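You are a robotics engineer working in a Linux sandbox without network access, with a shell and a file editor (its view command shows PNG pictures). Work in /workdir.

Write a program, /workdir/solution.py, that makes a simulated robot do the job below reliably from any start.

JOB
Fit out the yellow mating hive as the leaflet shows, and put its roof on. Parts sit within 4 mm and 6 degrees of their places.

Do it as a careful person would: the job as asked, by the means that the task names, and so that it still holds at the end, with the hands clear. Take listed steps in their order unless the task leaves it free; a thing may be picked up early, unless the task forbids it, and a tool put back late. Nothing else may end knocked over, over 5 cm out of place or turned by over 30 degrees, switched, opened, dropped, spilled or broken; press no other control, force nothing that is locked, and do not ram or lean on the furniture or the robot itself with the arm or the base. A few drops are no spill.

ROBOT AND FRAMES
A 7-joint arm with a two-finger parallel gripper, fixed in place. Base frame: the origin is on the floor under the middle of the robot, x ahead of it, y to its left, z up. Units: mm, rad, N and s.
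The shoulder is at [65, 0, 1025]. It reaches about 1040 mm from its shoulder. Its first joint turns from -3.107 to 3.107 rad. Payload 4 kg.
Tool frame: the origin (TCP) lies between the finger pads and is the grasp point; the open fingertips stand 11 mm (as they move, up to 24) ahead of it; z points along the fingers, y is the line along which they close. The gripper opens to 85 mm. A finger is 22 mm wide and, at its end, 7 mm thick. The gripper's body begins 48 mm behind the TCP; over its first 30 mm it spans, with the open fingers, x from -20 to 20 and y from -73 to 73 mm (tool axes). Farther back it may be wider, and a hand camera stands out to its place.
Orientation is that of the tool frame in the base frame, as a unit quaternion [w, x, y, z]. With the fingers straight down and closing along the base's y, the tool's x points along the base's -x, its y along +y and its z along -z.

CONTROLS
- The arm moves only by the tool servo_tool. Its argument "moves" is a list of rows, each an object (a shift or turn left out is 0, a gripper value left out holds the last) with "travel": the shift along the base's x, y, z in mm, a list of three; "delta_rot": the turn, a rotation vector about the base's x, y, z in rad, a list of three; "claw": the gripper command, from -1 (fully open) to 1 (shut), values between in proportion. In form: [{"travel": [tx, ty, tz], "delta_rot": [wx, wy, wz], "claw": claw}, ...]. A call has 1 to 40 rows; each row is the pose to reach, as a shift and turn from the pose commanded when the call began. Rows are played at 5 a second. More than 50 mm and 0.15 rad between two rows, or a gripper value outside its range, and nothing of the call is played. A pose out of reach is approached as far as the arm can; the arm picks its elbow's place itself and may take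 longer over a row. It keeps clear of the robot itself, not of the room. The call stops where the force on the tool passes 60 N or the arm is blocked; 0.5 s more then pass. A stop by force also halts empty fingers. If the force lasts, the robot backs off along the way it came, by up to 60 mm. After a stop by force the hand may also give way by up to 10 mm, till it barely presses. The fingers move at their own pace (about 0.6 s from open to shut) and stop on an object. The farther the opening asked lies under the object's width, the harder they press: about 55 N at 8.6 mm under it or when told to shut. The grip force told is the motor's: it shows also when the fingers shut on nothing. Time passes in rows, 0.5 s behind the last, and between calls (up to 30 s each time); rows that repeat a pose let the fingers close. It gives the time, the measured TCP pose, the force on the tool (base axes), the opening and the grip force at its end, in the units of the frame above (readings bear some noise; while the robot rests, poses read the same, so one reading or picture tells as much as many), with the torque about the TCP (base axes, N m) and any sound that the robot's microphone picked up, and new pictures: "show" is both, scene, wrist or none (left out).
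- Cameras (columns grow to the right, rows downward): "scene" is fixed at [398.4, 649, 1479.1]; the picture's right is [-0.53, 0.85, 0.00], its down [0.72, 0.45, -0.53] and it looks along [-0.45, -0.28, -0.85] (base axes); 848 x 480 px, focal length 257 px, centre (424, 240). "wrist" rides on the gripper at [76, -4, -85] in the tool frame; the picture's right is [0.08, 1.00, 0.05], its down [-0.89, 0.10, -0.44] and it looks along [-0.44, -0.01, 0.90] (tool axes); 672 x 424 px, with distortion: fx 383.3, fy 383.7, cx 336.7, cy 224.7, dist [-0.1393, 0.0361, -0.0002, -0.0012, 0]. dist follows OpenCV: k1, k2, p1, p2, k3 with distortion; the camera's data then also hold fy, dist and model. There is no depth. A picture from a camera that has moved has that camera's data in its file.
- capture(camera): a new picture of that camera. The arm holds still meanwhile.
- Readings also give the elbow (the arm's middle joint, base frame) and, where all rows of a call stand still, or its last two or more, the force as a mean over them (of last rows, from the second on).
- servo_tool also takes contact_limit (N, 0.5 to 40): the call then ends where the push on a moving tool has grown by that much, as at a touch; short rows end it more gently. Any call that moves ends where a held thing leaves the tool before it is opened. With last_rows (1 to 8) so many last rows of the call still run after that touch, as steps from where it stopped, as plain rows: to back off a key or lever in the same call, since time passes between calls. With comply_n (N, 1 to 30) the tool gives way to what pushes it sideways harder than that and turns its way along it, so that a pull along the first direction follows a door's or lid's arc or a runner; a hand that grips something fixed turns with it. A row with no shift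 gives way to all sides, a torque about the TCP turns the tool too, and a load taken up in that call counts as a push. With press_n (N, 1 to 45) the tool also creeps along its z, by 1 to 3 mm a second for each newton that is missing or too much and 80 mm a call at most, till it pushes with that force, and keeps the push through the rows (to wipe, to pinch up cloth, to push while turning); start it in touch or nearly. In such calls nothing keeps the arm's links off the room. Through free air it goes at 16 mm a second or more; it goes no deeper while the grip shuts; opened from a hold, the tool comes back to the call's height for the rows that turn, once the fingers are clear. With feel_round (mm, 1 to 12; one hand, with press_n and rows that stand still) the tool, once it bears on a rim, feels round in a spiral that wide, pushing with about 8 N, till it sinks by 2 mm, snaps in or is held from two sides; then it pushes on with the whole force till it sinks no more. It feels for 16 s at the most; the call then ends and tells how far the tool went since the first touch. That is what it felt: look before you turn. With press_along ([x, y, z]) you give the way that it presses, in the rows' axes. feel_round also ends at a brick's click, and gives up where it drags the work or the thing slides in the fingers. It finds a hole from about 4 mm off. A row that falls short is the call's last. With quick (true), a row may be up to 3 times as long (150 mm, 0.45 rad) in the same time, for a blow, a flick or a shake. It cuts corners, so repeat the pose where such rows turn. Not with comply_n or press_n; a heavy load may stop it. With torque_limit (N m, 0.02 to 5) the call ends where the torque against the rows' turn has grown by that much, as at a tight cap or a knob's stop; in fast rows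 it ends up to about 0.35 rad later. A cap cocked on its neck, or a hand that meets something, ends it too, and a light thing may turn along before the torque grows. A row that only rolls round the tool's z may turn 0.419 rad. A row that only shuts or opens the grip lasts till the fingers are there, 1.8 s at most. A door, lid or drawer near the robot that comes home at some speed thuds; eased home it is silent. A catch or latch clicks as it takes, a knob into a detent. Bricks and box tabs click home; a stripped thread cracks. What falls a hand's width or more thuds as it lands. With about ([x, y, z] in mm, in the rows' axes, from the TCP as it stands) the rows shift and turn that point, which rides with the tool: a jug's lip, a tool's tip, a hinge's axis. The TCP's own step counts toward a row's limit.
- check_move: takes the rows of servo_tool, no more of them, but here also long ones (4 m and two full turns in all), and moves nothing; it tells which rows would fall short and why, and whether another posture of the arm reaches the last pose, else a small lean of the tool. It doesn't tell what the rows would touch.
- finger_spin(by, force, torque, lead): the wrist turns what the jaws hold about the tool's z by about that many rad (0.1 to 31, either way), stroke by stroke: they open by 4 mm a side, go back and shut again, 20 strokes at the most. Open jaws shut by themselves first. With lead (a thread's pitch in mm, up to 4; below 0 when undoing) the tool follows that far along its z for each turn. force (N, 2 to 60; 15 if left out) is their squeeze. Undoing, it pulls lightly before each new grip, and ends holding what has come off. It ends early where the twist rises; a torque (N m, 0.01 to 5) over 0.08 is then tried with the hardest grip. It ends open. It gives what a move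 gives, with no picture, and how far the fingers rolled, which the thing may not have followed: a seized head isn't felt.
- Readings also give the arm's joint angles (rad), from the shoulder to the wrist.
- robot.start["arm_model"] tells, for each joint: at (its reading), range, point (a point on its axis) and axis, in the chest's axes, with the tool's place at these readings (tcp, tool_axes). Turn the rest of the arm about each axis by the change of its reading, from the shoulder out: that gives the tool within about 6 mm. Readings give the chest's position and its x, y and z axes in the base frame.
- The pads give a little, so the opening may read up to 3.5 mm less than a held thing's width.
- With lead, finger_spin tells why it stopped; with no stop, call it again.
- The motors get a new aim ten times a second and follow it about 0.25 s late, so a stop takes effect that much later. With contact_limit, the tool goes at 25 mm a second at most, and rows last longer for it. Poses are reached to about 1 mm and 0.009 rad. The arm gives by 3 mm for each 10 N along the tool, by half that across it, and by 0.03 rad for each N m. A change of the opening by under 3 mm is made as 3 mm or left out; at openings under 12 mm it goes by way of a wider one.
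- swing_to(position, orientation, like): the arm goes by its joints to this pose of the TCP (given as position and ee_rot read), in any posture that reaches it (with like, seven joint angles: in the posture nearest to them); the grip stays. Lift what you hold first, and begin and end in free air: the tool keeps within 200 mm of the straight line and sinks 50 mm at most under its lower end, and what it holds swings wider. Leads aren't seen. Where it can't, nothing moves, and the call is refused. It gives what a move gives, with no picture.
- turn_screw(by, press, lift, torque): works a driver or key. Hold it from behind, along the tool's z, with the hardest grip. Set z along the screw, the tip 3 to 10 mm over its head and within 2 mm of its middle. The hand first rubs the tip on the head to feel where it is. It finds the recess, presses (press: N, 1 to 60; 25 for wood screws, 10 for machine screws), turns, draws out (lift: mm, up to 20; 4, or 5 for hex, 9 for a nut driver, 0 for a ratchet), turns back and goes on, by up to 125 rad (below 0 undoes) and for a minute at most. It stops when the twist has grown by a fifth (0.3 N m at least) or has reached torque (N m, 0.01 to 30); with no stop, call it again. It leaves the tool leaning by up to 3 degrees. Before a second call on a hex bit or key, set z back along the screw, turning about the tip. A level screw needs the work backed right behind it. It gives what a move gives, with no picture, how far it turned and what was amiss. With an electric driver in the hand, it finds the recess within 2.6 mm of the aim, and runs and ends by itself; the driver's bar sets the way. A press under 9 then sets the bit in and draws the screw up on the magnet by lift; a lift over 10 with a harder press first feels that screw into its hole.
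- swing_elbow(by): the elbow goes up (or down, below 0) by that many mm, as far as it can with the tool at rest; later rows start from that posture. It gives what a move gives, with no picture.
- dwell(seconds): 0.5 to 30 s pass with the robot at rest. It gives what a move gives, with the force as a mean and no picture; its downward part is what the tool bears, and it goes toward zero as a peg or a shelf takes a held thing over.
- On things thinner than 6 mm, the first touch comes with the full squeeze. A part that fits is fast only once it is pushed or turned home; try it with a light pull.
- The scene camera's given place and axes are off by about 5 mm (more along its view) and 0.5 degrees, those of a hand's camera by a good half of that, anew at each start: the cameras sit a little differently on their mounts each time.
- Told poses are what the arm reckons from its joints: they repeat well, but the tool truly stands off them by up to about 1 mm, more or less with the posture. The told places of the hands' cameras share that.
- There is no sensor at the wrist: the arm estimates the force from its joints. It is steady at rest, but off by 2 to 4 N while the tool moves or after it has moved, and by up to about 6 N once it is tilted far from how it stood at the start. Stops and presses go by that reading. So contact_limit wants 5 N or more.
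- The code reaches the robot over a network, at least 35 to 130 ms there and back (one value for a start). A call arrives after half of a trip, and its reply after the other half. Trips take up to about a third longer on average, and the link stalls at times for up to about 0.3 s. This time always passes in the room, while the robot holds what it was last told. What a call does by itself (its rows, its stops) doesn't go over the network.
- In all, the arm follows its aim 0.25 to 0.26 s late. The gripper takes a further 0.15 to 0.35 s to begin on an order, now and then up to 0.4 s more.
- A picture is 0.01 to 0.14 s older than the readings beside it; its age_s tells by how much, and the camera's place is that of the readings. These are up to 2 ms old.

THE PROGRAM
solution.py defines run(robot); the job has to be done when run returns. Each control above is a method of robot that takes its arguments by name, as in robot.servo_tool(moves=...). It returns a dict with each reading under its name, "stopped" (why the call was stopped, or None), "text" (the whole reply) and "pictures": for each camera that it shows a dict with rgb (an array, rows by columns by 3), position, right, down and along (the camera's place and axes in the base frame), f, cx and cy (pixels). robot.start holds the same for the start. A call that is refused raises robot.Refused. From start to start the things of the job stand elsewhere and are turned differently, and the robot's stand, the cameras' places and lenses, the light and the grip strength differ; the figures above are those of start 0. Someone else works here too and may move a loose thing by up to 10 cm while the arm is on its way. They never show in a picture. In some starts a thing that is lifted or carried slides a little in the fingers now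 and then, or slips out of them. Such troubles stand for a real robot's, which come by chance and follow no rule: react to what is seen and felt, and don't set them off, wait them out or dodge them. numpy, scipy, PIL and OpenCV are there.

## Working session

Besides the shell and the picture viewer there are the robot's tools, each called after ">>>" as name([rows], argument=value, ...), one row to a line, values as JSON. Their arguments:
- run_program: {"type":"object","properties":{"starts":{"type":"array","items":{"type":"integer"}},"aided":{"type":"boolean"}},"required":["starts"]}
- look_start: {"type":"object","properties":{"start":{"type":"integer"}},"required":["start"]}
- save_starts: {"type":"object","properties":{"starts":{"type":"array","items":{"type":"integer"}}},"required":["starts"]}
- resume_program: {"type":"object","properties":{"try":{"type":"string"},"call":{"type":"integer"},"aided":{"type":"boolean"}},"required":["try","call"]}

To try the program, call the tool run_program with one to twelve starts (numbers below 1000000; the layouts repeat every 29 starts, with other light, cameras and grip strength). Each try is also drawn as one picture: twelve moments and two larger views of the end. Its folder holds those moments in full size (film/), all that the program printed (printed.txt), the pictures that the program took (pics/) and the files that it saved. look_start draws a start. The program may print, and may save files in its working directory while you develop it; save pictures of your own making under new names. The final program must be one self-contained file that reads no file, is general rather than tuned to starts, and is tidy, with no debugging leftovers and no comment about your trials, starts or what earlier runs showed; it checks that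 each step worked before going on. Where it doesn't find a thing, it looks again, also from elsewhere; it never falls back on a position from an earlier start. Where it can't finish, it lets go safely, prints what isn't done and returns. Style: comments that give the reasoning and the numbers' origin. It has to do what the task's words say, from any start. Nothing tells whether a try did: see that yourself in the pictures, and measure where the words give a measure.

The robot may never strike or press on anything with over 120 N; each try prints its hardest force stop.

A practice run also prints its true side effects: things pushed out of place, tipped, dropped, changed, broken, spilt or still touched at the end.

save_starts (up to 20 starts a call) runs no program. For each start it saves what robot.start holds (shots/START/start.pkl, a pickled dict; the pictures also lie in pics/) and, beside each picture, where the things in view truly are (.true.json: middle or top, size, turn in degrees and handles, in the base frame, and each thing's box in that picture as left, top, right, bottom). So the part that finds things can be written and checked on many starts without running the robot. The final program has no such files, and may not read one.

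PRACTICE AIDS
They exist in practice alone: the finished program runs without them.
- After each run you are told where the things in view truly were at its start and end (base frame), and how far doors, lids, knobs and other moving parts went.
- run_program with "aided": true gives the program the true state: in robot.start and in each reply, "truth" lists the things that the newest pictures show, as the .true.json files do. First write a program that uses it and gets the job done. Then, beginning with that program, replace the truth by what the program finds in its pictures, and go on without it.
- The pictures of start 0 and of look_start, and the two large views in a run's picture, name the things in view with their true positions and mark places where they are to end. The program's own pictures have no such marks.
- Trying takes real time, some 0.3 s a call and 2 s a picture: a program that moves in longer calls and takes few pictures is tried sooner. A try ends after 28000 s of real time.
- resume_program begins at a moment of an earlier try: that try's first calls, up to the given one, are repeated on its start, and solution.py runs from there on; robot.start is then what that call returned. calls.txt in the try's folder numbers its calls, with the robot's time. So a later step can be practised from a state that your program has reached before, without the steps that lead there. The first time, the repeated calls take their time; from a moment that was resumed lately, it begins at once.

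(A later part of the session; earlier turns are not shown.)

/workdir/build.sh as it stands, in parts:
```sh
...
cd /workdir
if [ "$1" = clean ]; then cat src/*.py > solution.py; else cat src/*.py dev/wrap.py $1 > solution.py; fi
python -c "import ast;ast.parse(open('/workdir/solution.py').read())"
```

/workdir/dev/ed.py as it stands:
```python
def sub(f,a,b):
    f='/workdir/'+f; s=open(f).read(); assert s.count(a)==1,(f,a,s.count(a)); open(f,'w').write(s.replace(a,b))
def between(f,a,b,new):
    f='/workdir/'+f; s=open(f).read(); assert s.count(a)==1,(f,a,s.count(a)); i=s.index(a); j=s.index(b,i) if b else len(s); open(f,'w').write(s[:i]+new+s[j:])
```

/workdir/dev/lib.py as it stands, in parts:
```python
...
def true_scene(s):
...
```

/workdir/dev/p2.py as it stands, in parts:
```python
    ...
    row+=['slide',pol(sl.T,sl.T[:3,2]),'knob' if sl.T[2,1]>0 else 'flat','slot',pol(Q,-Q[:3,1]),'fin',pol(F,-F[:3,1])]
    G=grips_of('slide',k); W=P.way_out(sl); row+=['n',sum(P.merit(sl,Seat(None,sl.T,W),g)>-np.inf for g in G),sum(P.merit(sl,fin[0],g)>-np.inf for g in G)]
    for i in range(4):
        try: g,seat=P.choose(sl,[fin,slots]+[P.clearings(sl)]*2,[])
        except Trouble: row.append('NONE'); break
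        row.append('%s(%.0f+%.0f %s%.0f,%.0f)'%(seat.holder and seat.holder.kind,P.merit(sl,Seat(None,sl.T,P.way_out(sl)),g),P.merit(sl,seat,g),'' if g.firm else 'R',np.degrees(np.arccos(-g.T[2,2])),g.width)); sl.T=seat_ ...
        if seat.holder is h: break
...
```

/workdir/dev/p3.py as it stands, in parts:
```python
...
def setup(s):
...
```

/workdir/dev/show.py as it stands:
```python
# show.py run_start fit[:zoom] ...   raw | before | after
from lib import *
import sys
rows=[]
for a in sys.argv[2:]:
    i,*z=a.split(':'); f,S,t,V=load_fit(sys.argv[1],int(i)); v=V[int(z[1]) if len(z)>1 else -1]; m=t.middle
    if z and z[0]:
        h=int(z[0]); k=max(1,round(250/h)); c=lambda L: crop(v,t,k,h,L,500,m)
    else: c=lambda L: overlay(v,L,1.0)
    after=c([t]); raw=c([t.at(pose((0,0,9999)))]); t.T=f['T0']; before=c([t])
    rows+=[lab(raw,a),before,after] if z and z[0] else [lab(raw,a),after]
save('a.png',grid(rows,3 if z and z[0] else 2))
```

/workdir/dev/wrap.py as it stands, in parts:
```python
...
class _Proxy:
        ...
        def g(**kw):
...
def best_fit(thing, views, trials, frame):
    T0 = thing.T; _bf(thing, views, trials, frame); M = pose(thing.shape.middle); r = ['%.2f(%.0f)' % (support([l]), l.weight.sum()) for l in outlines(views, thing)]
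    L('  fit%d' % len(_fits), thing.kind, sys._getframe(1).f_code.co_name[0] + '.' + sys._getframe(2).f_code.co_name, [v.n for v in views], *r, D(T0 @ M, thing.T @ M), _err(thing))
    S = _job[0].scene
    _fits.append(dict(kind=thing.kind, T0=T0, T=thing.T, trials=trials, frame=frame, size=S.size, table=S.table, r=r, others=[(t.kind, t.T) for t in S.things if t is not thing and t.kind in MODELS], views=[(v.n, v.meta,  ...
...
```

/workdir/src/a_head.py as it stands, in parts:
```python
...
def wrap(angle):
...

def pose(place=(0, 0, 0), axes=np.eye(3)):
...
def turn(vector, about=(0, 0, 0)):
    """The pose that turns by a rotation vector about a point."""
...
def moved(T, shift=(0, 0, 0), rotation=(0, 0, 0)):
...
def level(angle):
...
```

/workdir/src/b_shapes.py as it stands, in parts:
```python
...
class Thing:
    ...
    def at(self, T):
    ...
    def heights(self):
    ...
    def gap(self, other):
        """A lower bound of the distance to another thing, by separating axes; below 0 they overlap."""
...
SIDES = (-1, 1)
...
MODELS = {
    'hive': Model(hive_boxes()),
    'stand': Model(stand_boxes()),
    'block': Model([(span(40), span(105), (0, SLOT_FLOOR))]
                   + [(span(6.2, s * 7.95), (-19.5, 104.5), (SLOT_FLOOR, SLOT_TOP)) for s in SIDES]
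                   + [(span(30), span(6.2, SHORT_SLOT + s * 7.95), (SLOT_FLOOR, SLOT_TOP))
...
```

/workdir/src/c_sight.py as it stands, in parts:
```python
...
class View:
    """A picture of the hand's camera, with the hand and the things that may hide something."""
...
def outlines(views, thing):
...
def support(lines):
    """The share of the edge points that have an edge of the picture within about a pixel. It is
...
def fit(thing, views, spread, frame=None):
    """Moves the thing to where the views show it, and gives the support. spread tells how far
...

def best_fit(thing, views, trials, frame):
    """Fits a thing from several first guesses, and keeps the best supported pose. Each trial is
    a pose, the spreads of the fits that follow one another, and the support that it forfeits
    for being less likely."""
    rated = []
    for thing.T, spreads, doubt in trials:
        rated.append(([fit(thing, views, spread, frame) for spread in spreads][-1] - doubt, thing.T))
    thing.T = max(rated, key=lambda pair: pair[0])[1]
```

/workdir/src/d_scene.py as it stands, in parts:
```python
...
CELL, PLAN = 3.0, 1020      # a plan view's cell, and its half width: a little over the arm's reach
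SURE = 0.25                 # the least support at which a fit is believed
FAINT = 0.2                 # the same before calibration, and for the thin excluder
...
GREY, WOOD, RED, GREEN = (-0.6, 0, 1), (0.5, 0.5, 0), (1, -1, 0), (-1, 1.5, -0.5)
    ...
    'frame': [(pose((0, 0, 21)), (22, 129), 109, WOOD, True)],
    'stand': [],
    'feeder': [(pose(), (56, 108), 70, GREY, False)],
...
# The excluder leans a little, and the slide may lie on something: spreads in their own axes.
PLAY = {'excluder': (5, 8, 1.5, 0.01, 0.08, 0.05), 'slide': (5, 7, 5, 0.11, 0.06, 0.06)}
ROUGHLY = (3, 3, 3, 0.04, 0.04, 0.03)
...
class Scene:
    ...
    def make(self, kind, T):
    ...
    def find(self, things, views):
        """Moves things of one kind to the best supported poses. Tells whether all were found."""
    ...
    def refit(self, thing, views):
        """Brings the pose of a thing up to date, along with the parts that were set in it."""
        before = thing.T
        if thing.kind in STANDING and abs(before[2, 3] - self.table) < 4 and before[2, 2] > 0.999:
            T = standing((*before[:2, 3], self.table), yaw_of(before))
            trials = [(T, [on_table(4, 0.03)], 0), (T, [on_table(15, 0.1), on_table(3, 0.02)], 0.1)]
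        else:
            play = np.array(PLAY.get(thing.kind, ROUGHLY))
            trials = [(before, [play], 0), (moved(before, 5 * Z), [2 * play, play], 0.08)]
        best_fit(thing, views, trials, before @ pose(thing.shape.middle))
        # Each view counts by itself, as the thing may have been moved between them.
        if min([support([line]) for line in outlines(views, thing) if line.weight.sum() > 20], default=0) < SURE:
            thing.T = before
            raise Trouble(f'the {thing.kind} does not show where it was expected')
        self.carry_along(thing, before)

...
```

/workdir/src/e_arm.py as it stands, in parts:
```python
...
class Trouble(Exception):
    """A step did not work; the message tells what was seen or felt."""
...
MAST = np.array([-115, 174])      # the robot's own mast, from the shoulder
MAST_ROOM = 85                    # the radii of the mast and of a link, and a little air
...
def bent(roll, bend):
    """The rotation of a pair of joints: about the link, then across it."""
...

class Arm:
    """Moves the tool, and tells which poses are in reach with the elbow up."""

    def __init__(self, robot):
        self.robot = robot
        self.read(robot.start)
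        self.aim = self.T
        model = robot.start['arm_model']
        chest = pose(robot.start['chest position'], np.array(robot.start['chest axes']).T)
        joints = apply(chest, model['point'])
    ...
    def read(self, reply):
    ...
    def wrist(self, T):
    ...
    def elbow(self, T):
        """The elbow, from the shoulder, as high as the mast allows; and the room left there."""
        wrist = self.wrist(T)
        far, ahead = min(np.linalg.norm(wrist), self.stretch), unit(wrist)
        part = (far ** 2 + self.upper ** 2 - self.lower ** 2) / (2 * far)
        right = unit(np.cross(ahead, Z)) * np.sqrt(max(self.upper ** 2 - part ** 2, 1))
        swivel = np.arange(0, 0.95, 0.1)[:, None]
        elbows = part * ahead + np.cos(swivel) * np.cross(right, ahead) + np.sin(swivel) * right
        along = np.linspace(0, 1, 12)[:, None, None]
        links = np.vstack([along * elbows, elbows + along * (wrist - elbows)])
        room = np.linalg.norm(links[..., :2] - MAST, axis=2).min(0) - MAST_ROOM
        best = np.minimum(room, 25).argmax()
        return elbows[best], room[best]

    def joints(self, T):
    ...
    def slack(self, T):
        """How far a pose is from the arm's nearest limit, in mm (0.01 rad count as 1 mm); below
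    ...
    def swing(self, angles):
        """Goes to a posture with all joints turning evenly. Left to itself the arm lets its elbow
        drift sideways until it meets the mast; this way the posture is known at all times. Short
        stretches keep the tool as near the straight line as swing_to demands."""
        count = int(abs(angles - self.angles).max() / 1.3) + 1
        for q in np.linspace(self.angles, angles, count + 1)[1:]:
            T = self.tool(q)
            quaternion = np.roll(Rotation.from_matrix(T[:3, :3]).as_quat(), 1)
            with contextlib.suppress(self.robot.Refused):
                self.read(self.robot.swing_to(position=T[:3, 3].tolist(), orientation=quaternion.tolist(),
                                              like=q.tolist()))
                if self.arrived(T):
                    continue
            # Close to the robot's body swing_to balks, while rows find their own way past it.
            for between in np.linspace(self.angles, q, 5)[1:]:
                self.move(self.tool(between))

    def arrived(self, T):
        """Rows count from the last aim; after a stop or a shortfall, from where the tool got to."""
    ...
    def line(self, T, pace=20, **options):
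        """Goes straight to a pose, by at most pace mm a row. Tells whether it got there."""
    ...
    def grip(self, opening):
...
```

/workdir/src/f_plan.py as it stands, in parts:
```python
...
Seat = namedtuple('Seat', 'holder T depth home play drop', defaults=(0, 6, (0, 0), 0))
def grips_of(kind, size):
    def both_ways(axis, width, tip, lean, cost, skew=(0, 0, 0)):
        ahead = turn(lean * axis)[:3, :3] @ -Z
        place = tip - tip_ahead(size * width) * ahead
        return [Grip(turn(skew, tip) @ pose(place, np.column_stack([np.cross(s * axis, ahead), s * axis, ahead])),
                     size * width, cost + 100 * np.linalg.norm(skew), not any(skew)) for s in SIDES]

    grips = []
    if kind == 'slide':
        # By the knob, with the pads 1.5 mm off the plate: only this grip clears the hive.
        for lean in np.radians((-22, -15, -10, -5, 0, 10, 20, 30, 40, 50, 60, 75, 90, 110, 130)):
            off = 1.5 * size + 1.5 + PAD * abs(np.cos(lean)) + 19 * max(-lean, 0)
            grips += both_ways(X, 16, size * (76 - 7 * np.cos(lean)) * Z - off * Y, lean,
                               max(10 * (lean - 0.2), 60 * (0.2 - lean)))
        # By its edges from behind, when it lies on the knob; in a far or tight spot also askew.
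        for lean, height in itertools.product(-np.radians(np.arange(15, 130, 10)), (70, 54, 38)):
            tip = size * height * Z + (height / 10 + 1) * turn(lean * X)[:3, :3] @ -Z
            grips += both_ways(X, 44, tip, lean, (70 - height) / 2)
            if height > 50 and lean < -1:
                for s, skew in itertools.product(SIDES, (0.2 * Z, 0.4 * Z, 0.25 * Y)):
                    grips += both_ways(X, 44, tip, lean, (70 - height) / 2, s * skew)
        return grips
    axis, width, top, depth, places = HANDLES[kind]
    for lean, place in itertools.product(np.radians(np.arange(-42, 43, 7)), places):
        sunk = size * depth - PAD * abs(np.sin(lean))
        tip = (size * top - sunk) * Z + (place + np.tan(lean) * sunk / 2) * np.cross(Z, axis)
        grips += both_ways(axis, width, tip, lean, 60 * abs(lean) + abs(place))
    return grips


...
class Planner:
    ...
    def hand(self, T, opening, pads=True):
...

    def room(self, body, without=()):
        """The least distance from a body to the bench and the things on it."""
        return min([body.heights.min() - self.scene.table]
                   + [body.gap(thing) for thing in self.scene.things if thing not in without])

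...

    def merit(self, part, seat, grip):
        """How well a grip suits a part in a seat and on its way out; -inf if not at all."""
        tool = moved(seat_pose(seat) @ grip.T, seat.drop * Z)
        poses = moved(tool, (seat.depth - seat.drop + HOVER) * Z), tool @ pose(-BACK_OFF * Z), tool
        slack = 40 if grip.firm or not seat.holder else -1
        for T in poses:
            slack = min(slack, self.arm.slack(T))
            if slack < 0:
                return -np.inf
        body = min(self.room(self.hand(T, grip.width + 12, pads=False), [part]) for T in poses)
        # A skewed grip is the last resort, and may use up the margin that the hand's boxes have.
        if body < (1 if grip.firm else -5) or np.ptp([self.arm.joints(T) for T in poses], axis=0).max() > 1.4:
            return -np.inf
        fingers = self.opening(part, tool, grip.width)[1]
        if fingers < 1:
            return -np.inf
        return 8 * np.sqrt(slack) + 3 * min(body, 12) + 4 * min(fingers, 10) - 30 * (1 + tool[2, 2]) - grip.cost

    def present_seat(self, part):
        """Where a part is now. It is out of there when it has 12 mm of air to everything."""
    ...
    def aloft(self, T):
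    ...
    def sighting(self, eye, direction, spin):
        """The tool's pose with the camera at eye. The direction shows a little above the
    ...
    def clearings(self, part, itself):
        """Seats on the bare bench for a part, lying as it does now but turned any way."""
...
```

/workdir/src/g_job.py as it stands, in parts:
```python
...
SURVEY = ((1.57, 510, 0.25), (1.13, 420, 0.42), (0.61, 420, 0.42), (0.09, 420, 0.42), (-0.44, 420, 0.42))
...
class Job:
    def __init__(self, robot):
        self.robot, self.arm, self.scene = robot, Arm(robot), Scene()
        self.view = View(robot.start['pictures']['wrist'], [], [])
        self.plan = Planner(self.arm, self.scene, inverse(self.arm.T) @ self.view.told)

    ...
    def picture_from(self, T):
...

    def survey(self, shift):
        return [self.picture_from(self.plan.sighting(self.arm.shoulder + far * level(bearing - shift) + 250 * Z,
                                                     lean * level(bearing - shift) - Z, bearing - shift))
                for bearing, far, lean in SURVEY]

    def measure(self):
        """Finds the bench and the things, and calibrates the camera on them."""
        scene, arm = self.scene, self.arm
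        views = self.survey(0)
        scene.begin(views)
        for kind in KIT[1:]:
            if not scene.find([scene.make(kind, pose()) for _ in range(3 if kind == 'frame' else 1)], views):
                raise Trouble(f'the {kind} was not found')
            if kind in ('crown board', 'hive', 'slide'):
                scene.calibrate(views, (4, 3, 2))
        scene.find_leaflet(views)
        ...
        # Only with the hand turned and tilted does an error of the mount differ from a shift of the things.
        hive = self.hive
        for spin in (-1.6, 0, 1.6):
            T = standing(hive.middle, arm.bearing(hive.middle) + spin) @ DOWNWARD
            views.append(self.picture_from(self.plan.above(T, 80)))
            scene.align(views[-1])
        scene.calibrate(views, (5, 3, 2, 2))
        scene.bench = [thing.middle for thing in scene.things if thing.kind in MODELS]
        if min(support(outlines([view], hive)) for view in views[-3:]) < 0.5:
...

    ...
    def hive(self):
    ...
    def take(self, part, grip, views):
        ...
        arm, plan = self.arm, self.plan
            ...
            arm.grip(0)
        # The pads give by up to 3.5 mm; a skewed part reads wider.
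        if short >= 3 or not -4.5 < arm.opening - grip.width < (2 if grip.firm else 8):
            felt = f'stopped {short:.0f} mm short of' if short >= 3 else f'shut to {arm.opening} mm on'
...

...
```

View /workdir/v/a.png

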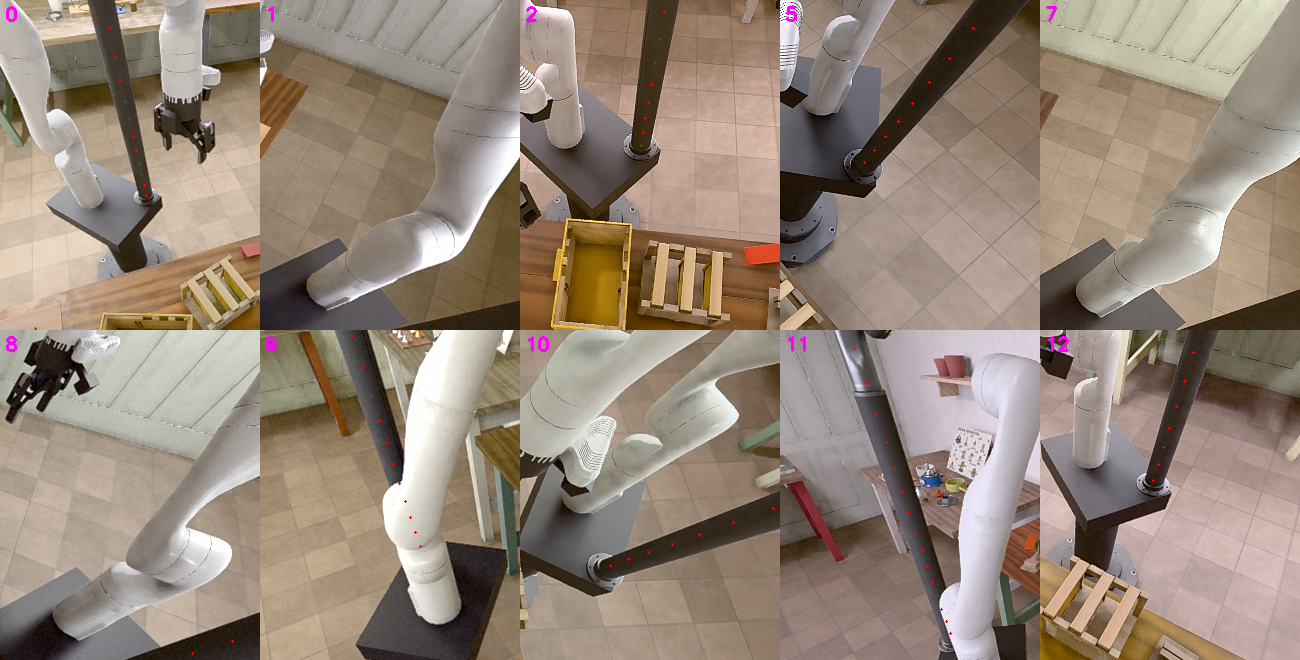

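```bash
cd /workdir/dev; cat > e1.py <<'E'
from ed import *
f='src/e_arm.py'
sub(f,"""        along = np.linspace(0, 1, 12)[:, None, None]
        links = np.vstack([along * elbows, elbows + along * (wrist - elbows)])
        room = np.linalg.norm(links[..., :2] - MAST, axis=2).min(0) - MAST_ROOM
""","""        room = mast_room(elbows, wrist)
""")
sub(f,"""class Arm:
""",'''def mast_room(elbows, wrist):
    """The air between the links and the mast, whose head is 50 mm wider, for each of the elbows."""
    along = np.linspace(0, 1, 12)[:, None, None]
    links = np.vstack([along * elbows, elbows + along * (wrist - elbows)])
    return (np.linalg.norm(links[..., :2] - MAST, axis=2) - np.clip(links[..., 2] - 330, 0, 50)).min(0) - MAST_ROOM


class Arm:
''')
between(f,"            with contextlib.suppress(self.robot.Refused):","            # Close to","""            if mast_room(self.upper * bent(*self.angles[:2])[:, 2], self.wrist(self.T)) > -10:
                with contextlib.suppress(self.robot.Refused):
                    self.read(self.robot.swing_to(position=T[:3, 3].tolist(), orientation=quaternion.tolist(),
                                                  like=q.tolist()))
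                    if self.arrived(T):
                        continue
""")
f='src/f_plan.py'
between(f,"        # By its edges from behind","        return grips\n    axis","""        # By its edges from behind, when it lies on the knob; in a far or tight spot also askew.
        # Tilted sideways, the higher finger has to come first, or the plate tips away under it.
        for lean in -np.radians(np.arange(15, 130, 10)):
            ahead = turn(lean * X)[:3, :3] @ -Z
            for height in (70, 54, 38):
                grips += both_ways(X, 44, size * height * Z + (height / 10 + 1) * ahead, lean, (70 - height) / 2)
            for s in SIDES if lean < -1 else ():
                grips += both_ways(X, 51, size * (76 * Z + 10.5 * ahead) - 3 * s * X, lean, 20, 0.2 * s * Z)
                for height in (70, 60, 50):
                    grips += both_ways(X, 51, size * height * Z + 6 * ahead, lean, (70 - height) / 2, 0.25 * s * Y)
""")
between(f,"    def room(self","    def merit",'''    def room(self, body, part):
        """The least distance from a body to any thing other than the part."""
        return min(body.gap(thing) for thing in self.scene.things if thing is not part)

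    def opening(self, part, T, width):
        """How wide the fingers can stand round a part, and the room that is left then."""
        for extra in (24, 16, 10, 6, 3.5):
            room = self.room(self.hand(T, width + extra), part)
            if room > extra / 4:
                break
        return width + extra, room + extra / 2

''')
sub(f,"pads=False), [part])","pads=False), part)")
sub(f,"""        fingers = self.opening(part, tool, grip.width)[1]
        if fingers < 1:""","""        fingers = min(self.opening(part, tool, grip.width)[1],
                      self.hand(tool, grip.width).heights.min() - self.scene.table)
        if fingers < 1:""")
sub('src/g_job.py',"""        # The pads give by up to 3.5 mm; a skewed part reads wider.
        if short >= 3 or not -4.5 < arm.opening - grip.width < (2 if grip.firm else 8):""","""        # The pads give by up to 3.5 mm, and a skewed part turns square to them.
        if short >= 3 or not (-4.5 if grip.firm else -11) < arm.opening - grip.width < 2:""")
sub('dev/p2.py',"W=P.way_out(sl)","W=P.present_seat(sl).depth")
sub('dev/p2.py',"Seat(None,sl.T,P.way_out(sl))","P.present_seat(sl)")
sub('dev/p2.py',"P.clearings(sl)","P.clearings(sl,sl)")
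sub('dev/p2.py',"'' if g.firm else 'R'","'' if g.firm else 'R%d '%g.cost")
E
python e1.py;  export OMP_NUM_THREADS=1; (python p2.py 5,6 > o1 & python p2.py 34,35 > o2; wait); sort -n o1 o2 | sed 's/slot.*fin/fin/'; grep -h "fit.* frame r.inspect" ../runs/017_start[12]/log.txt | cut -c1-130 | sed -n '1,13p'; python show.py 17_1 41:125:0 41:125:1
```

```text
 5 slide 654@ 67/ 105 knob fin 596@ 52/-118 n 4 25 None(34+97 R25 85,50) block(107+117 45,43) hive(115+107 0,16) 25s
 6 slide 768@ 72/  76 knob fin 704@ 57/ -29 n 1 8 None(33+53 R40 85,49) block(112+114 55,43) hive(66+76 10,16) 21s
34 slide 655@ 67/ 110 knob fin 596@ 52/-118 n 4 25 None(29+97 R25 85,50) block(107+117 45,43) hive(115+107 0,16) 25s
35 slide 769@ 72/  76 knob fin 703@ 57/ -29 n 1 8 None(33+53 R40 85,49) block(112+114 55,43) hive(66+76 10,16) 21s
  fit16 frame r.inspect [83, 85] 0.66(201) 0.65(201) [-1.2 1.2 0.8 | -0.1 -0.0 -0.5] ERR -1.0,-0.1,-0.6/0.2 tilt 0
  fit23 frame r.inspect [105, 107] 0.77(145) 0.62(187) [0.4 1.1 0.1 | 0.1 -1.3 0.1] ERR -1.4,-0.1,0.1/0.3 tilt 0
  fit24 frame r.inspect [110, 112] 0.66(197) 0.66(201) [-2.2 1.0 0.4 | 0.1 0.0 -0.2] ERR -0.4,-0.3,-1.0/0.1 tilt 0
  fit31 frame r.inspect [131, 133] 0.73(144) 0.59(189) [0.3 1.1 0.3 | 0.1 -1.3 -0.0] ERR -1.0,0.8,0.0/0.3 tilt 0
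  fit32 frame r.inspect [135, 137] 0.68(197) 0.63(196) [-2.4 0.6 0.6 | 0.1 -0.1 0.1] ERR -0.2,-0.2,-0.7/0.1 tilt 0
  fit39 frame r.inspect [156, 158] 0.74(141) 0.58(154) [0.8 -3.6 1.3 | 0.4 -1.4 -0.1] ERR 2.8,3.2,1.2/0.1 tilt 0
  fit18 frame r.inspect [98, 100] 0.61(204) 0.43(207) [-0.7 -0.6 1.4 | 0.0 0.1 -0.3] ERR -0.2,0.4,-0.8/0.2 tilt 0
  fit25 frame r.inspect [121, 124] 0.59(194) 0.54(152) [-0.2 0.3 1.1 | 0.0 0.1 0.2] ERR -0.3,-0.1,-0.5/-0.3 tilt 0
  fit26 frame r.inspect [126, 128] 0.46(207) 0.54(210) [-0.2 1.1 1.4 | 0.1 0.2 -0.3] ERR -1.1,0.0,-0.4/0.1 tilt 0
  fit28 frame r.inspect [146, 149] 0.54(199) 0.60(209) [-0.4 -0.2 -0.9 | 0.1 -0.3 0.0] ERR -0.1,0.5,-1.2/0.1 tilt 0
  fit35 frame r.inspect [169, 171] 0.50(151) 0.50(193) [0.0 -0.4 0.7 | 0.3 0.1 -0.0] ERR 0.6,0.0,-1.0/-0.5 tilt 0
  fit36 frame r.inspect [173, 175] 0.62(202) 0.58(210) [-1.2 -0.1 0.8 | 0.0 -0.1 -0.1] ERR -0.6,0.2,-0.9/0.1 tilt 0
  fit43 frame r.inspect [194, 196] 0.42(164) 0.63(144) [-2.3 1.0 2.0 | 0.0 3.3 0.3] ERR -2.5,-1.4,0.2/0.8 tilt 0Traceback (most recent call last):
  File "/workdir/dev/show.py", line 6, in <module>
    i,*z=a.split(':'); f,S,t,V=load_fit(sys.argv[1],int(i)); v=V[int(z[1]) if len(z)>1 else -1]; m=t.middle
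                                                               ~^^^^^^^^^^^^^^^^^^^^^^^^^^^^^^^
IndexError: list index out of range
```

```bash
cd /workdir/dev; cat > p5.py <<'E'
from p3 import *
S,P,sl,fin,slots=setup(6); a=P.arm
for g in grips_of('slide',S.size)[::2]:
    T=sl.T@g.T; sk=[a.slack(x) for x in (T,T@pose(-45*Z),moved(T,25*Z))]
    if min(sk)>-30: print('lean %.0f'%np.degrees(np.arccos(-g.T[2,2])),g.cost,np.array(sk),'tab %.1f'%(P.hand(T,g.width).heights.min()-S.table))
E
python p5.py; python show.py 17_4 1:100:1 ; cp ../v/a.png ../v/b.png;  python show.py 17_2 7:100:1; python - <<'E'
import cv2,numpy as np
cv2.imwrite('../v/a.png',np.hstack([cv2.imread('../v/%s.png'%n)[:,1000:] for n in 'ab']))
E
```

```text
lean 75 40.0 [-3.39 -0.5  -5.79] tab 3.3
lean 85 40.0 [17.28 23.2  14.97] tab 1.7
lean 95 16.0 [-27.5  -28.92 -29.32] tab 2.4
lean 95 40.0 [32.36 40.58 30.5 ] tab 0.4
lean 95 25.0 [-26.42 -26.62 -28.44] tab 7.1
lean 95 30.0 [-24.47 -24.72 -26.41] tab 4.7
lean 95 35.0 [-22.64 -22.94 -24.51] tab 2.3
lean 105 0.0 [-23.78 -23.54 -24.99] tab 5.9
lean 105 8.0 [-21.83 -21.93 -22.97] tab 3.4
lean 105 16.0 [-20.22 -20.66 -21.28] tab 1.0
lean 105 40.0 [41.01 50.58 39.96] tab -0.6
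lean 105 25.0 [-3.12 -0.07 -4.41] tab 5.7
lean 105 30.0 [-1.82  1.08 -3.04] tab 3.3
lean 105 35.0 [-0.66  2.1  -1.8 ] tab 0.9
lean 115 0.0 [-18.86 -17.93 -19.01] tab 5.1
lean 115 8.0 [-17.99 -17.55 -18.05] tab 2.5
lean 115 16.0 [-17.47 -17.52 -17.45] tab -0.1
lean 115 40.0 [42.73 52.58 42.81] tab -1.2
lean 114 25.0 [15.41 21.12 15.19] tab 4.8
lean 114 30.0 [16.04 21.5  15.9 ] tab 2.3
lean 114 35.0 [16.53 21.74 16.47] tab -0.1
lean 125 0.0 [-18.7  -17.75 -17.53] tab 4.7
lean 125 8.0 [-18.85 -18.53 -17.59] tab 1.9
lean 125 16.0 [-19.36 -19.68 -18.  ] tab -0.9
lean 125 40.0 [37.4  46.45 38.88] tab -1.3
lean 124 25.0 [28.21 35.79 29.38] tab 4.1
lean 124 30.0 [28.18 35.42 29.44] tab 1.7
lean 124 35.0 [28.02 34.91 29.37] tab -0.7
```

View /workdir/v/a.png

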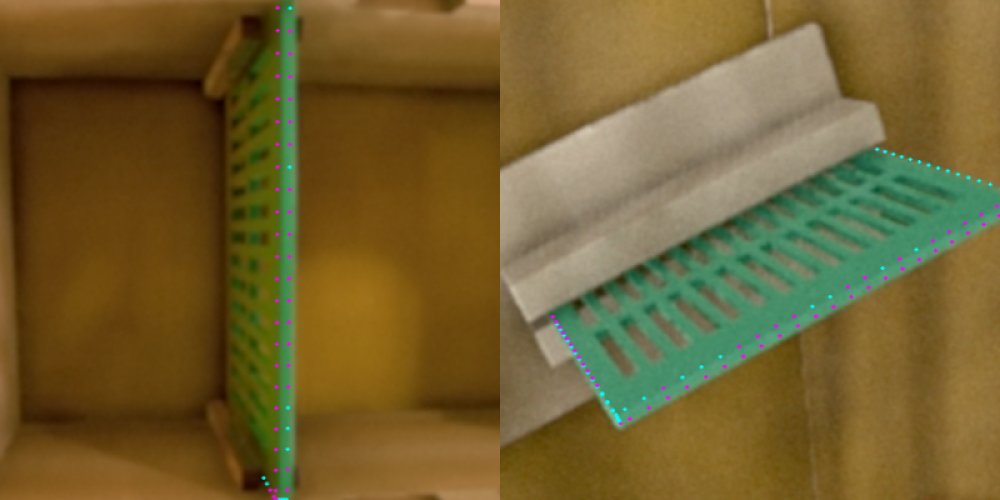

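```bash
cd /workdir/dev; cat > e1.py <<'E'
from ed import *
sub('src/f_plan.py',"10.5 * ahead","9.7 * ahead")
f='src/d_scene.py'
sub(f,"""        if min([support([line]) for line in outlines(views, thing) if line.weight.sum() > 20], default=0) < SURE:
""","""        telling = [line.view for line in outlines(views, thing) if line.weight.sum() > 20]
        if min([shows(view, thing) for view in telling], default=0) < SURE:
""")
sub(f,"SURE = 0.25 ","SURE = 0.33 ")
sub(f,"(5, 8, 1.5, 0.01, 0.08, 0.05)","(5, 8, 3, 0.015, 0.08, 0.05)")
sub(f,"'stand': [],","'stand': [(pose(), (170, 139), 8, GREY, False), (pose(), (170, 127), 101, GREY, False)],")
sub('src/c_sight.py',"def best_fit(",'''def shows(view, thing):
    """The support that a view gives a thing within 2 mm of its pose."""
    return fit(thing.at(thing.T), [view.without(thing)], (2, 2, 2, 0.01, 0.01, 0.01))


def best_fit(''')
sub('src/c_sight.py',"""    return fit(thing.at(thing.T), [view.without(thing)], (2, 2, 2, 0.01, 0.01, 0.01))
""","""    before = thing.T
    rating = fit(thing, [view], (2, 2, 2, 0.01, 0.01, 0.01))
    thing.T = before
    return rating
""")
f='src/g_job.py'
between(f,"    def survey(self","    def measure",'''    def survey(self):
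        """Pictures of the whole bench. Each survey is taken from other places than the last, as
        one thing may hide another."""
        shift, reach = next(self.vantages)
        views = []
        for bearing, far, lean in SURVEY:
            outward = level(bearing - shift)
            eye = self.arm.shoulder + (far + reach) * outward + (250 - reach / 2) * Z
            views.append(self.picture_from(self.plan.sighting(eye, (lean - reach / 900) * outward - Z, bearing - shift)))
        return views

''')
sub(f,"        self.view = View(robot.start","        self.vantages = itertools.cycle(((0, 0), (0.1, 170), (0.3, 60), (0, 200)))\n        self.view = View(robot.start")
s=open('/workdir/'+f).read().replace("self.survey(0)","self.survey()"); open('/workdir/'+f,'w').write(s)
sub(f,"""            if not scene.find([scene.make(kind, pose()) for _ in range(3 if kind == 'frame' else 1)], views):
                raise Trouble(f'the {kind} was not found')
""","""            scene.find([scene.make(kind, pose()) for _ in range(3 if kind == 'frame' else 1)], views)
""")
sub(f,"""        hive = self.hive
        for spin""","""        hive = self.hive
        if not hive.found:
            raise Trouble('the hive was not found')
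        for spin""")
sub(f,"for thing in scene.things if thing.kind in MODELS]","for thing in scene.things if thing.kind in MODELS and thing.found]")
sub('dev/wrap.py',"(support([l]), l.weight.sum())","(shows(l.view, thing), l.weight.sum())")
E
python e1.py; cat > t17.py <<'E'
from lib import *
S,P=true_scene(0);a=P.arm
for shift,reach in ((0, 0), (0.1, 170), (0.3, 60), (0, 200)):
  for b,far,lean in SURVEY[:2]:
    o=level(b-shift); T=P.sighting(a.shoulder+(far+reach)*o+(250-reach/2)*Z,(lean-reach/900)*o-Z,b-shift); print(T[:3,3],a.joints(T),a.elbow(T)[1].round(),a.slack(T).round(),P.aloft(T))
E
python t17.py; cd ..; ./build.sh
```

```text
[  65.96  491.35 1161.96] [ 0.28  0.31 -1.69  1.62  0.58  1.05 -0.48] 30.0 59.0 True
[ 243.76  376.27 1160.46] [ 1.13 -0.23  0.    1.94  0.03  0.71 -0.02] 43.0 44.0 True
[ 130.06  637.2  1082.24] [ 1.38  0.53 -0.17  1.11  0.13  1.12 -0.07] 40.0 80.0 True
[ 357.96  485.16 1077.31] [ 1.03  0.25  0.    1.61  0.03  0.72 -0.02] 54.0 52.0 True
[ 226.61  518.09 1133.36] [ 1.27  0.19  0.    1.48  0.03  0.95 -0.01] 26.0 53.0 True
[ 382.82  344.51 1130.72] [ 0.83 -0.06 -0.    1.86  0.03  0.68 -0.02] 67.0 48.0 True
[  66.1   667.47 1068.59] [ 1.57  0.62 -0.    0.97  0.02  1.19 -0.01] 30.0 60.0 True
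[ 319.29  536.39 1063.02] [ 1.13  0.34 -0.    1.52  0.03  0.76 -0.02] 46.0 56.0 True
```

>>> run_program(starts=[0,2,3,4,5,6,7,8,9,10,11,12], aided=true)

```text
start 0: the program ran to its end; ended at 921 s after 416 calls; force stops 0; side effects: none; picture: runs/018_start0/film.png
truly, at the start (base frame, mm): hive body middle [354.0, 497.0, 800.0], turned -60.0 degrees; wax frame middle [109.0, 611.0, 808.0], turned 155.0 degrees; wax frame middle [158.0, 589.0, 808.0], turned 155.0 degrees; wax frame middle [206.0, 567.0, 808.0], turned 155.0 degrees; queen excluder middle [137.0, 821.0, 796.0], turned -35.0 degrees; entrance slide middle [-52.0, 607.0, 747.0], turned 53.0 degrees; fondant feeder middle [688.0, 114.0, 788.0], turned -15.0 degrees; crown board middle [518.0, 184.0, 753.0], turned 140.0 degrees; hive roof middle [609.0, 362.0, 769.0], turned -38.0 degrees; frame stand middle [158.0, 589.0, 794.0], turned -25.0 degrees
truly, at the end (base frame, mm): hive body middle [354.0, 498.0, 800.0], turned -60.0 degrees; hive roof middle [367.0, 506.0, 868.0], turned 121.0 degrees; frame stand middle [158.0, 589.0, 794.0], turned -25.0 degrees; mating hive leaflet middle [598.0, 674.0, 867.0], turned -52.0 degrees
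Looking again, as the slide was not found.
Looking again, as the hive does not show where it was expected.
Looking again, as the hive does not show where it was expected.
Looking again, as the hive was not found.

start 2: the program ran to its end; ended at 802 s after 375 calls; force stops 0; side effects: nuc frame on the floor; picture: runs/018_start2/film.png
truly, at the start (base frame, mm): hive body middle [300.0, 349.0, 798.0], turned 40.0 degrees; wax frame middle [135.0, 539.0, 805.0], turned 126.0 degrees; wax frame middle [166.0, 495.0, 805.0], turned 126.0 degrees; wax frame middle [198.0, 452.0, 805.0], turned 126.0 degrees; queen excluder middle [116.0, 743.0, 794.0], turned -57.0 degrees; entrance slide middle [-37.0, 580.0, 744.0], turned -131.0 degrees; fondant feeder middle [640.0, -11.0, 786.0], turned -145.0 degrees; crown board middle [495.0, 151.0, 750.0], turned -72.0 degrees; hive roof middle [680.0, 297.0, 767.0], turned 139.0 degrees; frame stand middle [166.0, 495.0, 792.0], turned -54.0 degrees
truly, at the end (base frame, mm): hive body middle [301.0, 349.0, 798.0], turned 40.0 degrees; wax frame middle [240.0, -80.0, 44.0], turned -26.0 degrees; wax frame middle [261.0, 335.0, 805.0], turned -139.0 degrees; wax frame middle [232.0, 310.0, 805.0], turned 40.0 degrees; queen excluder middle [313.0, 377.0, 798.0], turned 40.0 degrees; entrance slide middle [-37.0, 580.0, 744.0], turned -131.0 degrees; fondant feeder middle [341.0, 403.0, 796.0], turned 40.0 degrees; crown board middle [495.0, 151.0, 750.0], turned -72.0 degrees; hive roof middle [680.0, 297.0, 767.0], turned 139.0 degrees
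Looking again, as the excluder does not show where it was expected.
Looking again, as the feeder does not show where it was expected.
Looking again, as the frame does not show where it was expected.
Looking again, as the frame stops 86 mm above its place.
Looking again, as the part has slipped out of the fingers.
Looking again, as the frame was not found.
Looking again, as the frame was not found.
Looking again, as the frame was not found.
Looking again, as the frame was not found.
Looking again, as the frame was not found.
Looking again, as the frame was not found.
Looking again, as the frame was not found.
Not done: the frame could not be brought to its place

start 3: the program ran to its end; ended at 835 s after 402 calls; force stops 0; side effects: none; picture: runs/018_start3/film.png
truly, at the start (base frame, mm): hive body middle [400.0, 400.0, 788.0], turned 38.0 degrees; wax frame middle [142.0, 567.0, 796.0], turned 128.0 degrees; wax frame middle [176.0, 524.0, 796.0], turned 128.0 degrees; wax frame middle [209.0, 482.0, 796.0], turned 128.0 degrees; queen excluder middle [90.0, 645.0, 785.0], turned -53.0 degrees; fondant feeder middle [771.0, -6.0, 777.0], turned 42.0 degrees; crown board middle [502.0, 94.0, 741.0], turned 125.0 degrees; hive roof middle [741.0, 298.0, 758.0], turned 38.0 degrees; frame stand middle [176.0, 524.0, 782.0], turned -52.0 degrees; slotted block middle [57.0, 621.0, 745.0], turned -53.0 degrees; mating hive leaflet middle [535.0, 689.0, 864.0], turned -36.0 degrees
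truly, at the end (base frame, mm): hive body middle [401.0, 400.0, 788.0], turned 39.0 degrees; hive roof middle [391.0, 412.0, 857.0], turned 38.0 degrees
Looking again, as the feeder does not show where it was expected.
Looking again, as the hive does not show where it was expected.
Looking again, as the hive was not found.
Looking again, as the hive was not found.
Looking again, as the roof was not found.
Looking again, as the roof was not found.
Not done: the roof could not be brought to its place

start 4: the program ran to its end; ended at 749 s after 346 calls; force stops 0; side effects: none; picture: runs/018_start4/film.png
truly, at the start (base frame, mm): hive body middle [592.0, 181.0, 793.0], turned -11.0 degrees; wax frame middle [426.0, 473.0, 801.0], turned 91.0 degrees; wax frame middle [427.0, 421.0, 801.0], turned 91.0 degrees; wax frame middle [428.0, 370.0, 801.0], turned 91.0 degrees; queen excluder middle [497.0, 615.0, 790.0], turned -63.0 degrees; entrance slide middle [614.0, 461.0, 742.0], turned -12.0 degrees; fondant feeder middle [540.0, -251.0, 782.0], turned 9.0 degrees; crown board middle [525.0, -79.0, 748.0], turned -80.0 degrees; hive roof middle [750.0, -119.0, 764.0], turned -57.0 degrees
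truly, at the end (base frame, mm): hive body middle [591.0, 181.0, 793.0], turned -11.0 degrees; entrance slide middle [543.0, 127.0, 788.0], turned -11.0 degrees; hive roof middle [595.0, 196.0, 860.0], turned -11.0 degrees
Looking again, as the hive does not show where it was expected.
Looking again, as the roof was not found.
Looking again, as the roof was not found.
Looking again, as the hive was not found.
Looking again, as the roof was not found.
Not done: the roof could not be brought to its place

start 5: the program ran to its end; ended at 902 s after 392 calls; force stops 0; side effects: nuc crown is still touched; picture: runs/018_start5/film.png
truly, at the start (base frame, mm): hive body middle [438.0, 539.0, 795.0], turned 24.0 degrees; wax frame middle [100.0, 585.0, 803.0], turned 139.0 degrees; wax frame middle [141.0, 549.0, 803.0], turned 139.0 degrees; wax frame middle [182.0, 513.0, 803.0], turned 139.0 degrees; queen excluder middle [58.0, 722.0, 791.0], turned -48.0 degrees; entrance slide middle [276.0, 607.0, 741.0], turned -98.0 degrees; fondant feeder middle [724.0, 15.0, 783.0], turned 111.0 degrees; crown board middle [496.0, 202.0, 747.0], turned -41.0 degrees; hive roof middle [747.0, 246.0, 764.0], turned -41.0 degrees; frame stand middle [141.0, 549.0, 789.0], turned -41.0 degrees
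truly, at the end (base frame, mm): hive body middle [437.0, 538.0, 795.0], turned 24.0 degrees; wax frame middle [430.0, 552.0, 802.0], turned -156.0 degrees; wax frame middle [395.0, 535.0, 802.0], turned 24.0 degrees; wax frame middle [358.0, 519.0, 802.0], turned 25.0 degrees; queen excluder middle [455.0, 562.0, 795.0], turned 24.0 degrees; entrance slide middle [427.0, 462.0, 789.0], turned 24.0 degrees; fondant feeder middle [492.0, 579.0, 793.0], turned -156.0 degrees; crown board middle [593.0, 361.0, 953.0], turned 24.0 degrees; hive roof middle [747.0, 246.0, 764.0], turned -41.0 degrees; mating hive leaflet middle [635.0, 707.0, 878.0], turned -42.0 degrees
Looking again, as the slide does not show where it was expected.
Looking again, as the hive does not show where it was expected.
Looking again, as the hive does not show where it was expected.
Looking again, as the hive was not found.
Looking again, as the hive does not show where it was expected.
Looking again, as the hive does not show where it was expected.
Not done: the crown board could not be brought to its place

start 6: the program ran to its end; ended at 751 s after 325 calls; force stops 0; side effects: none; picture: runs/018_start6/film.png
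truly, at the start (base frame, mm): hive body middle [373.0, 601.0, 804.0], turned 118.0 degrees; wax frame middle [154.0, 552.0, 811.0], turned 115.0 degrees; wax frame middle [176.0, 504.0, 811.0], turned 115.0 degrees; wax frame middle [199.0, 456.0, 811.0], turned 115.0 degrees; queen excluder middle [98.0, 813.0, 800.0], turned -42.0 degrees; entrance slide middle [258.0, 754.0, 751.0], turned -122.0 degrees; fondant feeder middle [605.0, 73.0, 792.0], turned 180.0 degrees; crown board middle [445.0, 204.0, 757.0], turned -50.0 degrees; hive roof middle [569.0, 415.0, 773.0], turned -135.0 degrees; frame stand middle [176.0, 504.0, 798.0], turned -65.0 degrees
truly, at the end (base frame, mm): hive roof middle [361.0, 594.0, 872.0], turned -62.0 degrees; frame stand middle [176.0, 504.0, 798.0], turned -65.0 degrees; slotted block middle [70.0, 784.0, 761.0], turned -42.0 degrees; mating hive leaflet middle [637.0, 689.0, 885.0], turned -47.0 degrees

start 7: the program ran to its end; ended at 556 s after 250 calls; force stops 0; side effects: none; picture: runs/018_start7/film.png
truly, at the start (base frame, mm): hive body middle [519.0, 289.0, 795.0], turned 162.0 degrees; wax frame middle [295.0, 546.0, 802.0], turned 118.0 degrees; wax frame middle [319.0, 499.0, 802.0], turned 118.0 degrees; wax frame middle [344.0, 452.0, 802.0], turned 118.0 degrees; queen excluder middle [253.0, 630.0, 791.0], turned -54.0 degrees; entrance slide middle [171.0, 667.0, 742.0], turned 101.0 degrees; fondant feeder middle [641.0, -163.0, 783.0], turned -148.0 degrees; crown board middle [499.0, 33.0, 748.0], turned -67.0 degrees; hive roof middle [801.0, 65.0, 764.0], turned -1.0 degrees; frame stand middle [319.0, 499.0, 789.0], turned -62.0 degrees
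truly, at the end (base frame, mm): hive body middle [520.0, 289.0, 795.0], turned 162.0 degrees; wax frame middle [514.0, 276.0, 802.0], turned -18.0 degrees; wax frame middle [552.0, 263.0, 802.0], turned 162.0 degrees; wax frame middle [588.0, 251.0, 802.0], turned 162.0 degrees; queen excluder middle [489.0, 284.0, 795.0], turned -18.0 degrees; entrance slide middle [171.0, 667.0, 742.0], turned 101.0 degrees; fondant feeder middle [453.0, 295.0, 793.0], turned 162.0 degrees; crown board middle [499.0, 33.0, 748.0], turned -67.0 degrees; hive roof middle [801.0, 65.0, 764.0], turned -1.0 degrees
Looking again, as the slide does not show where it was expected.
Looking again, as the slide does not show where it was expected.
Looking again, as the slide was not found.
Looking again, as the slide was not found.
Looking again, as the slide does not show where it was expected.
Looking again, as the slide was not found.
Not done: the slide could not be brought to its place

start 8: the program ran to its end; ended at 769 s after 286 calls; force stops 0; side effects: none; picture: runs/018_start8/film.png
truly, at the start (base frame, mm): hive body middle [489.0, 439.0, 800.0], turned 151.0 degrees; wax frame middle [254.0, 615.0, 807.0], turned 123.0 degrees; wax frame middle [282.0, 571.0, 807.0], turned 123.0 degrees; wax frame middle [310.0, 528.0, 807.0], turned 123.0 degrees; queen excluder middle [290.0, 742.0, 797.0], turned -64.0 degrees; entrance slide middle [150.0, 774.0, 749.0], turned -142.0 degrees; fondant feeder middle [733.0, -30.0, 789.0], turned -109.0 degrees; crown board middle [526.0, 99.0, 754.0], turned -58.0 degrees; hive roof middle [672.0, 214.0, 770.0], turned -73.0 degrees
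truly, at the end (base frame, mm): hive body middle [491.0, 438.0, 800.0], turned 151.0 degrees; wax frame middle [484.0, 426.0, 807.0], turned 151.0 degrees; wax frame middle [517.0, 408.0, 807.0], turned 150.0 degrees; wax frame middle [549.0, 390.0, 807.0], turned 151.0 degrees; queen excluder middle [462.0, 440.0, 800.0], turned -29.0 degrees; entrance slide middle [150.0, 774.0, 749.0], turned -142.0 degrees; fondant feeder middle [429.0, 458.0, 798.0], turned -29.0 degrees; crown board middle [526.0, 99.0, 754.0], turned -58.0 degrees; hive roof middle [672.0, 214.0, 770.0], turned -73.0 degrees; slotted block middle [255.0, 725.0, 759.0], turned -64.0 degrees; frame stand middle [282.0, 571.0, 794.0], turned -57.0 degrees
Looking again, as no grip on the slide is in reach.
Looking again, as no grip on the slide is in reach.
Looking again, as no grip on the slide is in reach.
Looking again, as no grip on the slide is in reach.
Looking again, as no grip on the slide is in reach.
Looking again, as no grip on the slide is in reach.
Not done: the slide could not be brought to its place

start 9: the program ran to its end; ended at 877 s after 395 calls; force stops 0; side effects: none; picture: runs/018_start9/film.png
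truly, at the start (base frame, mm): hive body middle [532.0, 378.0, 803.0], turned -130.0 degrees; wax frame middle [288.0, 507.0, 811.0], turned 142.0 degrees; wax frame middle [328.0, 475.0, 811.0], turned 142.0 degrees; wax frame middle [369.0, 443.0, 811.0], turned 142.0 degrees; queen excluder middle [247.0, 669.0, 800.0], turned -48.0 degrees; entrance slide middle [327.0, 780.0, 752.0], turned 108.0 degrees; fondant feeder middle [722.0, -55.0, 792.0], turned -78.0 degrees; crown board middle [587.0, 142.0, 758.0], turned -67.0 degrees; hive roof middle [795.0, 155.0, 774.0], turned -53.0 degrees; frame stand middle [328.0, 475.0, 798.0], turned -38.0 degrees
truly, at the end (base frame, mm): hive body middle [536.0, 384.0, 803.0], turned -130.0 degrees; hive roof middle [547.0, 376.0, 869.0], turned 50.0 degrees
Looking again, as the hive does not show where it was expected.
Looking again, as the roof was not found.
Looking again, as the roof was not found.
Looking again, as the roof was not found.
Looking again, as the roof was not found.
Not done: the roof could not be brought to its place

start 10: the program ran to its end; ended at 611 s after 281 calls; force stops 0; side effects: none; picture: runs/018_start10/film.png
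truly, at the start (base frame, mm): hive body middle [439.0, 344.0, 792.0], turned -58.0 degrees; wax frame middle [175.0, 434.0, 800.0], turned 119.0 degrees; wax frame middle [200.0, 388.0, 800.0], turned 119.0 degrees; wax frame middle [226.0, 341.0, 800.0], turned 119.0 degrees; queen excluder middle [162.0, 724.0, 788.0], turned -29.0 degrees; entrance slide middle [100.0, 575.0, 741.0], turned -11.0 degrees; fondant feeder middle [517.0, -176.0, 780.0], turned -106.0 degrees; crown board middle [475.0, 37.0, 745.0], turned -60.0 degrees; hive roof middle [711.0, 135.0, 761.0], turned 116.0 degrees; frame stand middle [200.0, 388.0, 786.0], turned -61.0 degrees; mating hive leaflet middle [650.0, 568.0, 879.0], turned -59.0 degrees
truly, at the end (base frame, mm): hive body middle [439.0, 345.0, 792.0], turned -58.0 degrees; wax frame middle [451.0, 353.0, 799.0], turned 122.0 degrees; wax frame middle [430.0, 386.0, 799.0], turned -58.0 degrees; wax frame middle [410.0, 419.0, 799.0], turned 122.0 degrees; queen excluder middle [465.0, 329.0, 792.0], turned -58.0 degrees; entrance slide middle [102.0, 575.0, 741.0], turned -11.0 degrees; fondant feeder middle [486.0, 296.0, 790.0], turned 122.0 degrees; crown board middle [475.0, 37.0, 745.0], turned -60.0 degrees; hive roof middle [711.0, 135.0, 761.0], turned 116.0 degrees; frame stand middle [200.0, 388.0, 786.0], turned -61.0 degrees; slotted block middle [160.0, 689.0, 749.0], turned -30.0 degrees
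Looking again, as the block does not show where it was expected.
Looking again, as the block does not show where it was expected.
Looking again, as the block does not show where it was expected.
Looking again, as the block does not show where it was expected.
Not done: the slide could not be brought to its place

start 11: the program ran to its end; ended at 502 s after 231 calls; force stops 0; side effects: none; picture: runs/018_start11/film.png
truly, at the start (base frame, mm): hive body middle [418.0, 238.0, 793.0], turned -58.0 degrees; wax frame middle [336.0, 535.0, 801.0], turned 149.0 degrees; wax frame middle [380.0, 508.0, 801.0], turned 149.0 degrees; wax frame middle [424.0, 481.0, 801.0], turned 149.0 degrees; queen excluder middle [255.0, 618.0, 790.0], turned -35.0 degrees; entrance slide middle [195.0, 707.0, 742.0], turned 164.0 degrees; fondant feeder middle [767.0, -41.0, 782.0], turned 108.0 degrees; crown board middle [636.0, 76.0, 748.0], turned -33.0 degrees; hive roof middle [598.0, 386.0, 764.0], turned -50.0 degrees; frame stand middle [380.0, 508.0, 788.0], turned -31.0 degrees
truly, at the end (base frame, mm): hive body middle [418.0, 239.0, 793.0], turned -58.0 degrees; wax frame middle [430.0, 246.0, 801.0], turned 122.0 degrees; wax frame middle [409.0, 278.0, 801.0], turned 122.0 degrees; wax frame middle [389.0, 310.0, 801.0], turned 122.0 degrees; queen excluder middle [444.0, 224.0, 794.0], turned -58.0 degrees; entrance slide middle [195.0, 707.0, 742.0], turned 164.0 degrees; fondant feeder middle [464.0, 192.0, 792.0], turned 122.0 degrees; crown board middle [636.0, 76.0, 748.0], turned -33.0 degrees; hive roof middle [598.0, 386.0, 764.0], turned -50.0 degrees
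Looking again, as the slide does not show where it was expected.
Looking again, as the slide was not found.
Looking again, as the slide was not found.
Looking again, as the slide does not show where it was expected.
Looking again, as the slide does not show where it was expected.
Looking again, as the slide was not found.
Not done: the slide could not be brought to its place

start 12: the program ran to its end; ended at 866 s after 415 calls; force stops 0; side effects: none; picture: runs/018_start12/film.png
truly, at the start (base frame, mm): hive body middle [536.0, 490.0, 803.0], turned 132.0 degrees; wax frame middle [243.0, 507.0, 810.0], turned 126.0 degrees; wax frame middle [274.0, 465.0, 810.0], turned 126.0 degrees; wax frame middle [305.0, 422.0, 810.0], turned 126.0 degrees; queen excluder middle [242.0, 644.0, 799.0], turned -59.0 degrees; entrance slide middle [169.0, 708.0, 751.0], turned -56.0 degrees; fondant feeder middle [680.0, -66.0, 791.0], turned 6.0 degrees; crown board middle [553.0, 129.0, 756.0], turned -45.0 degrees; hive roof middle [778.0, 200.0, 773.0], turned -142.0 degrees; frame stand middle [274.0, 465.0, 797.0], turned -54.0 degrees
truly, at the end (base frame, mm): hive body middle [537.0, 490.0, 803.0], turned 132.0 degrees; entrance slide middle [609.0, 504.0, 797.0], turned 132.0 degrees; hive roof middle [527.0, 481.0, 870.0], turned -47.0 degrees
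Looking again, as stopped in row 3: the force on the tool changed by as much as was asked; the commanded pose now lies on the row's line, as far along as the tool got.
Looking again, as stopped in row 3: the force on the tool changed by as much as was asked; the commanded pose now lies on the row's line, as far along as the tool got.
Looking again, as the hive does not show where it was expected.
Looking again, as the hive was not found.
Looking again, as the roof was not found.
Looking again, as the hive was not found.
Looking again, as the hive was not found.
Not done: the roof could not be brought to its place
```

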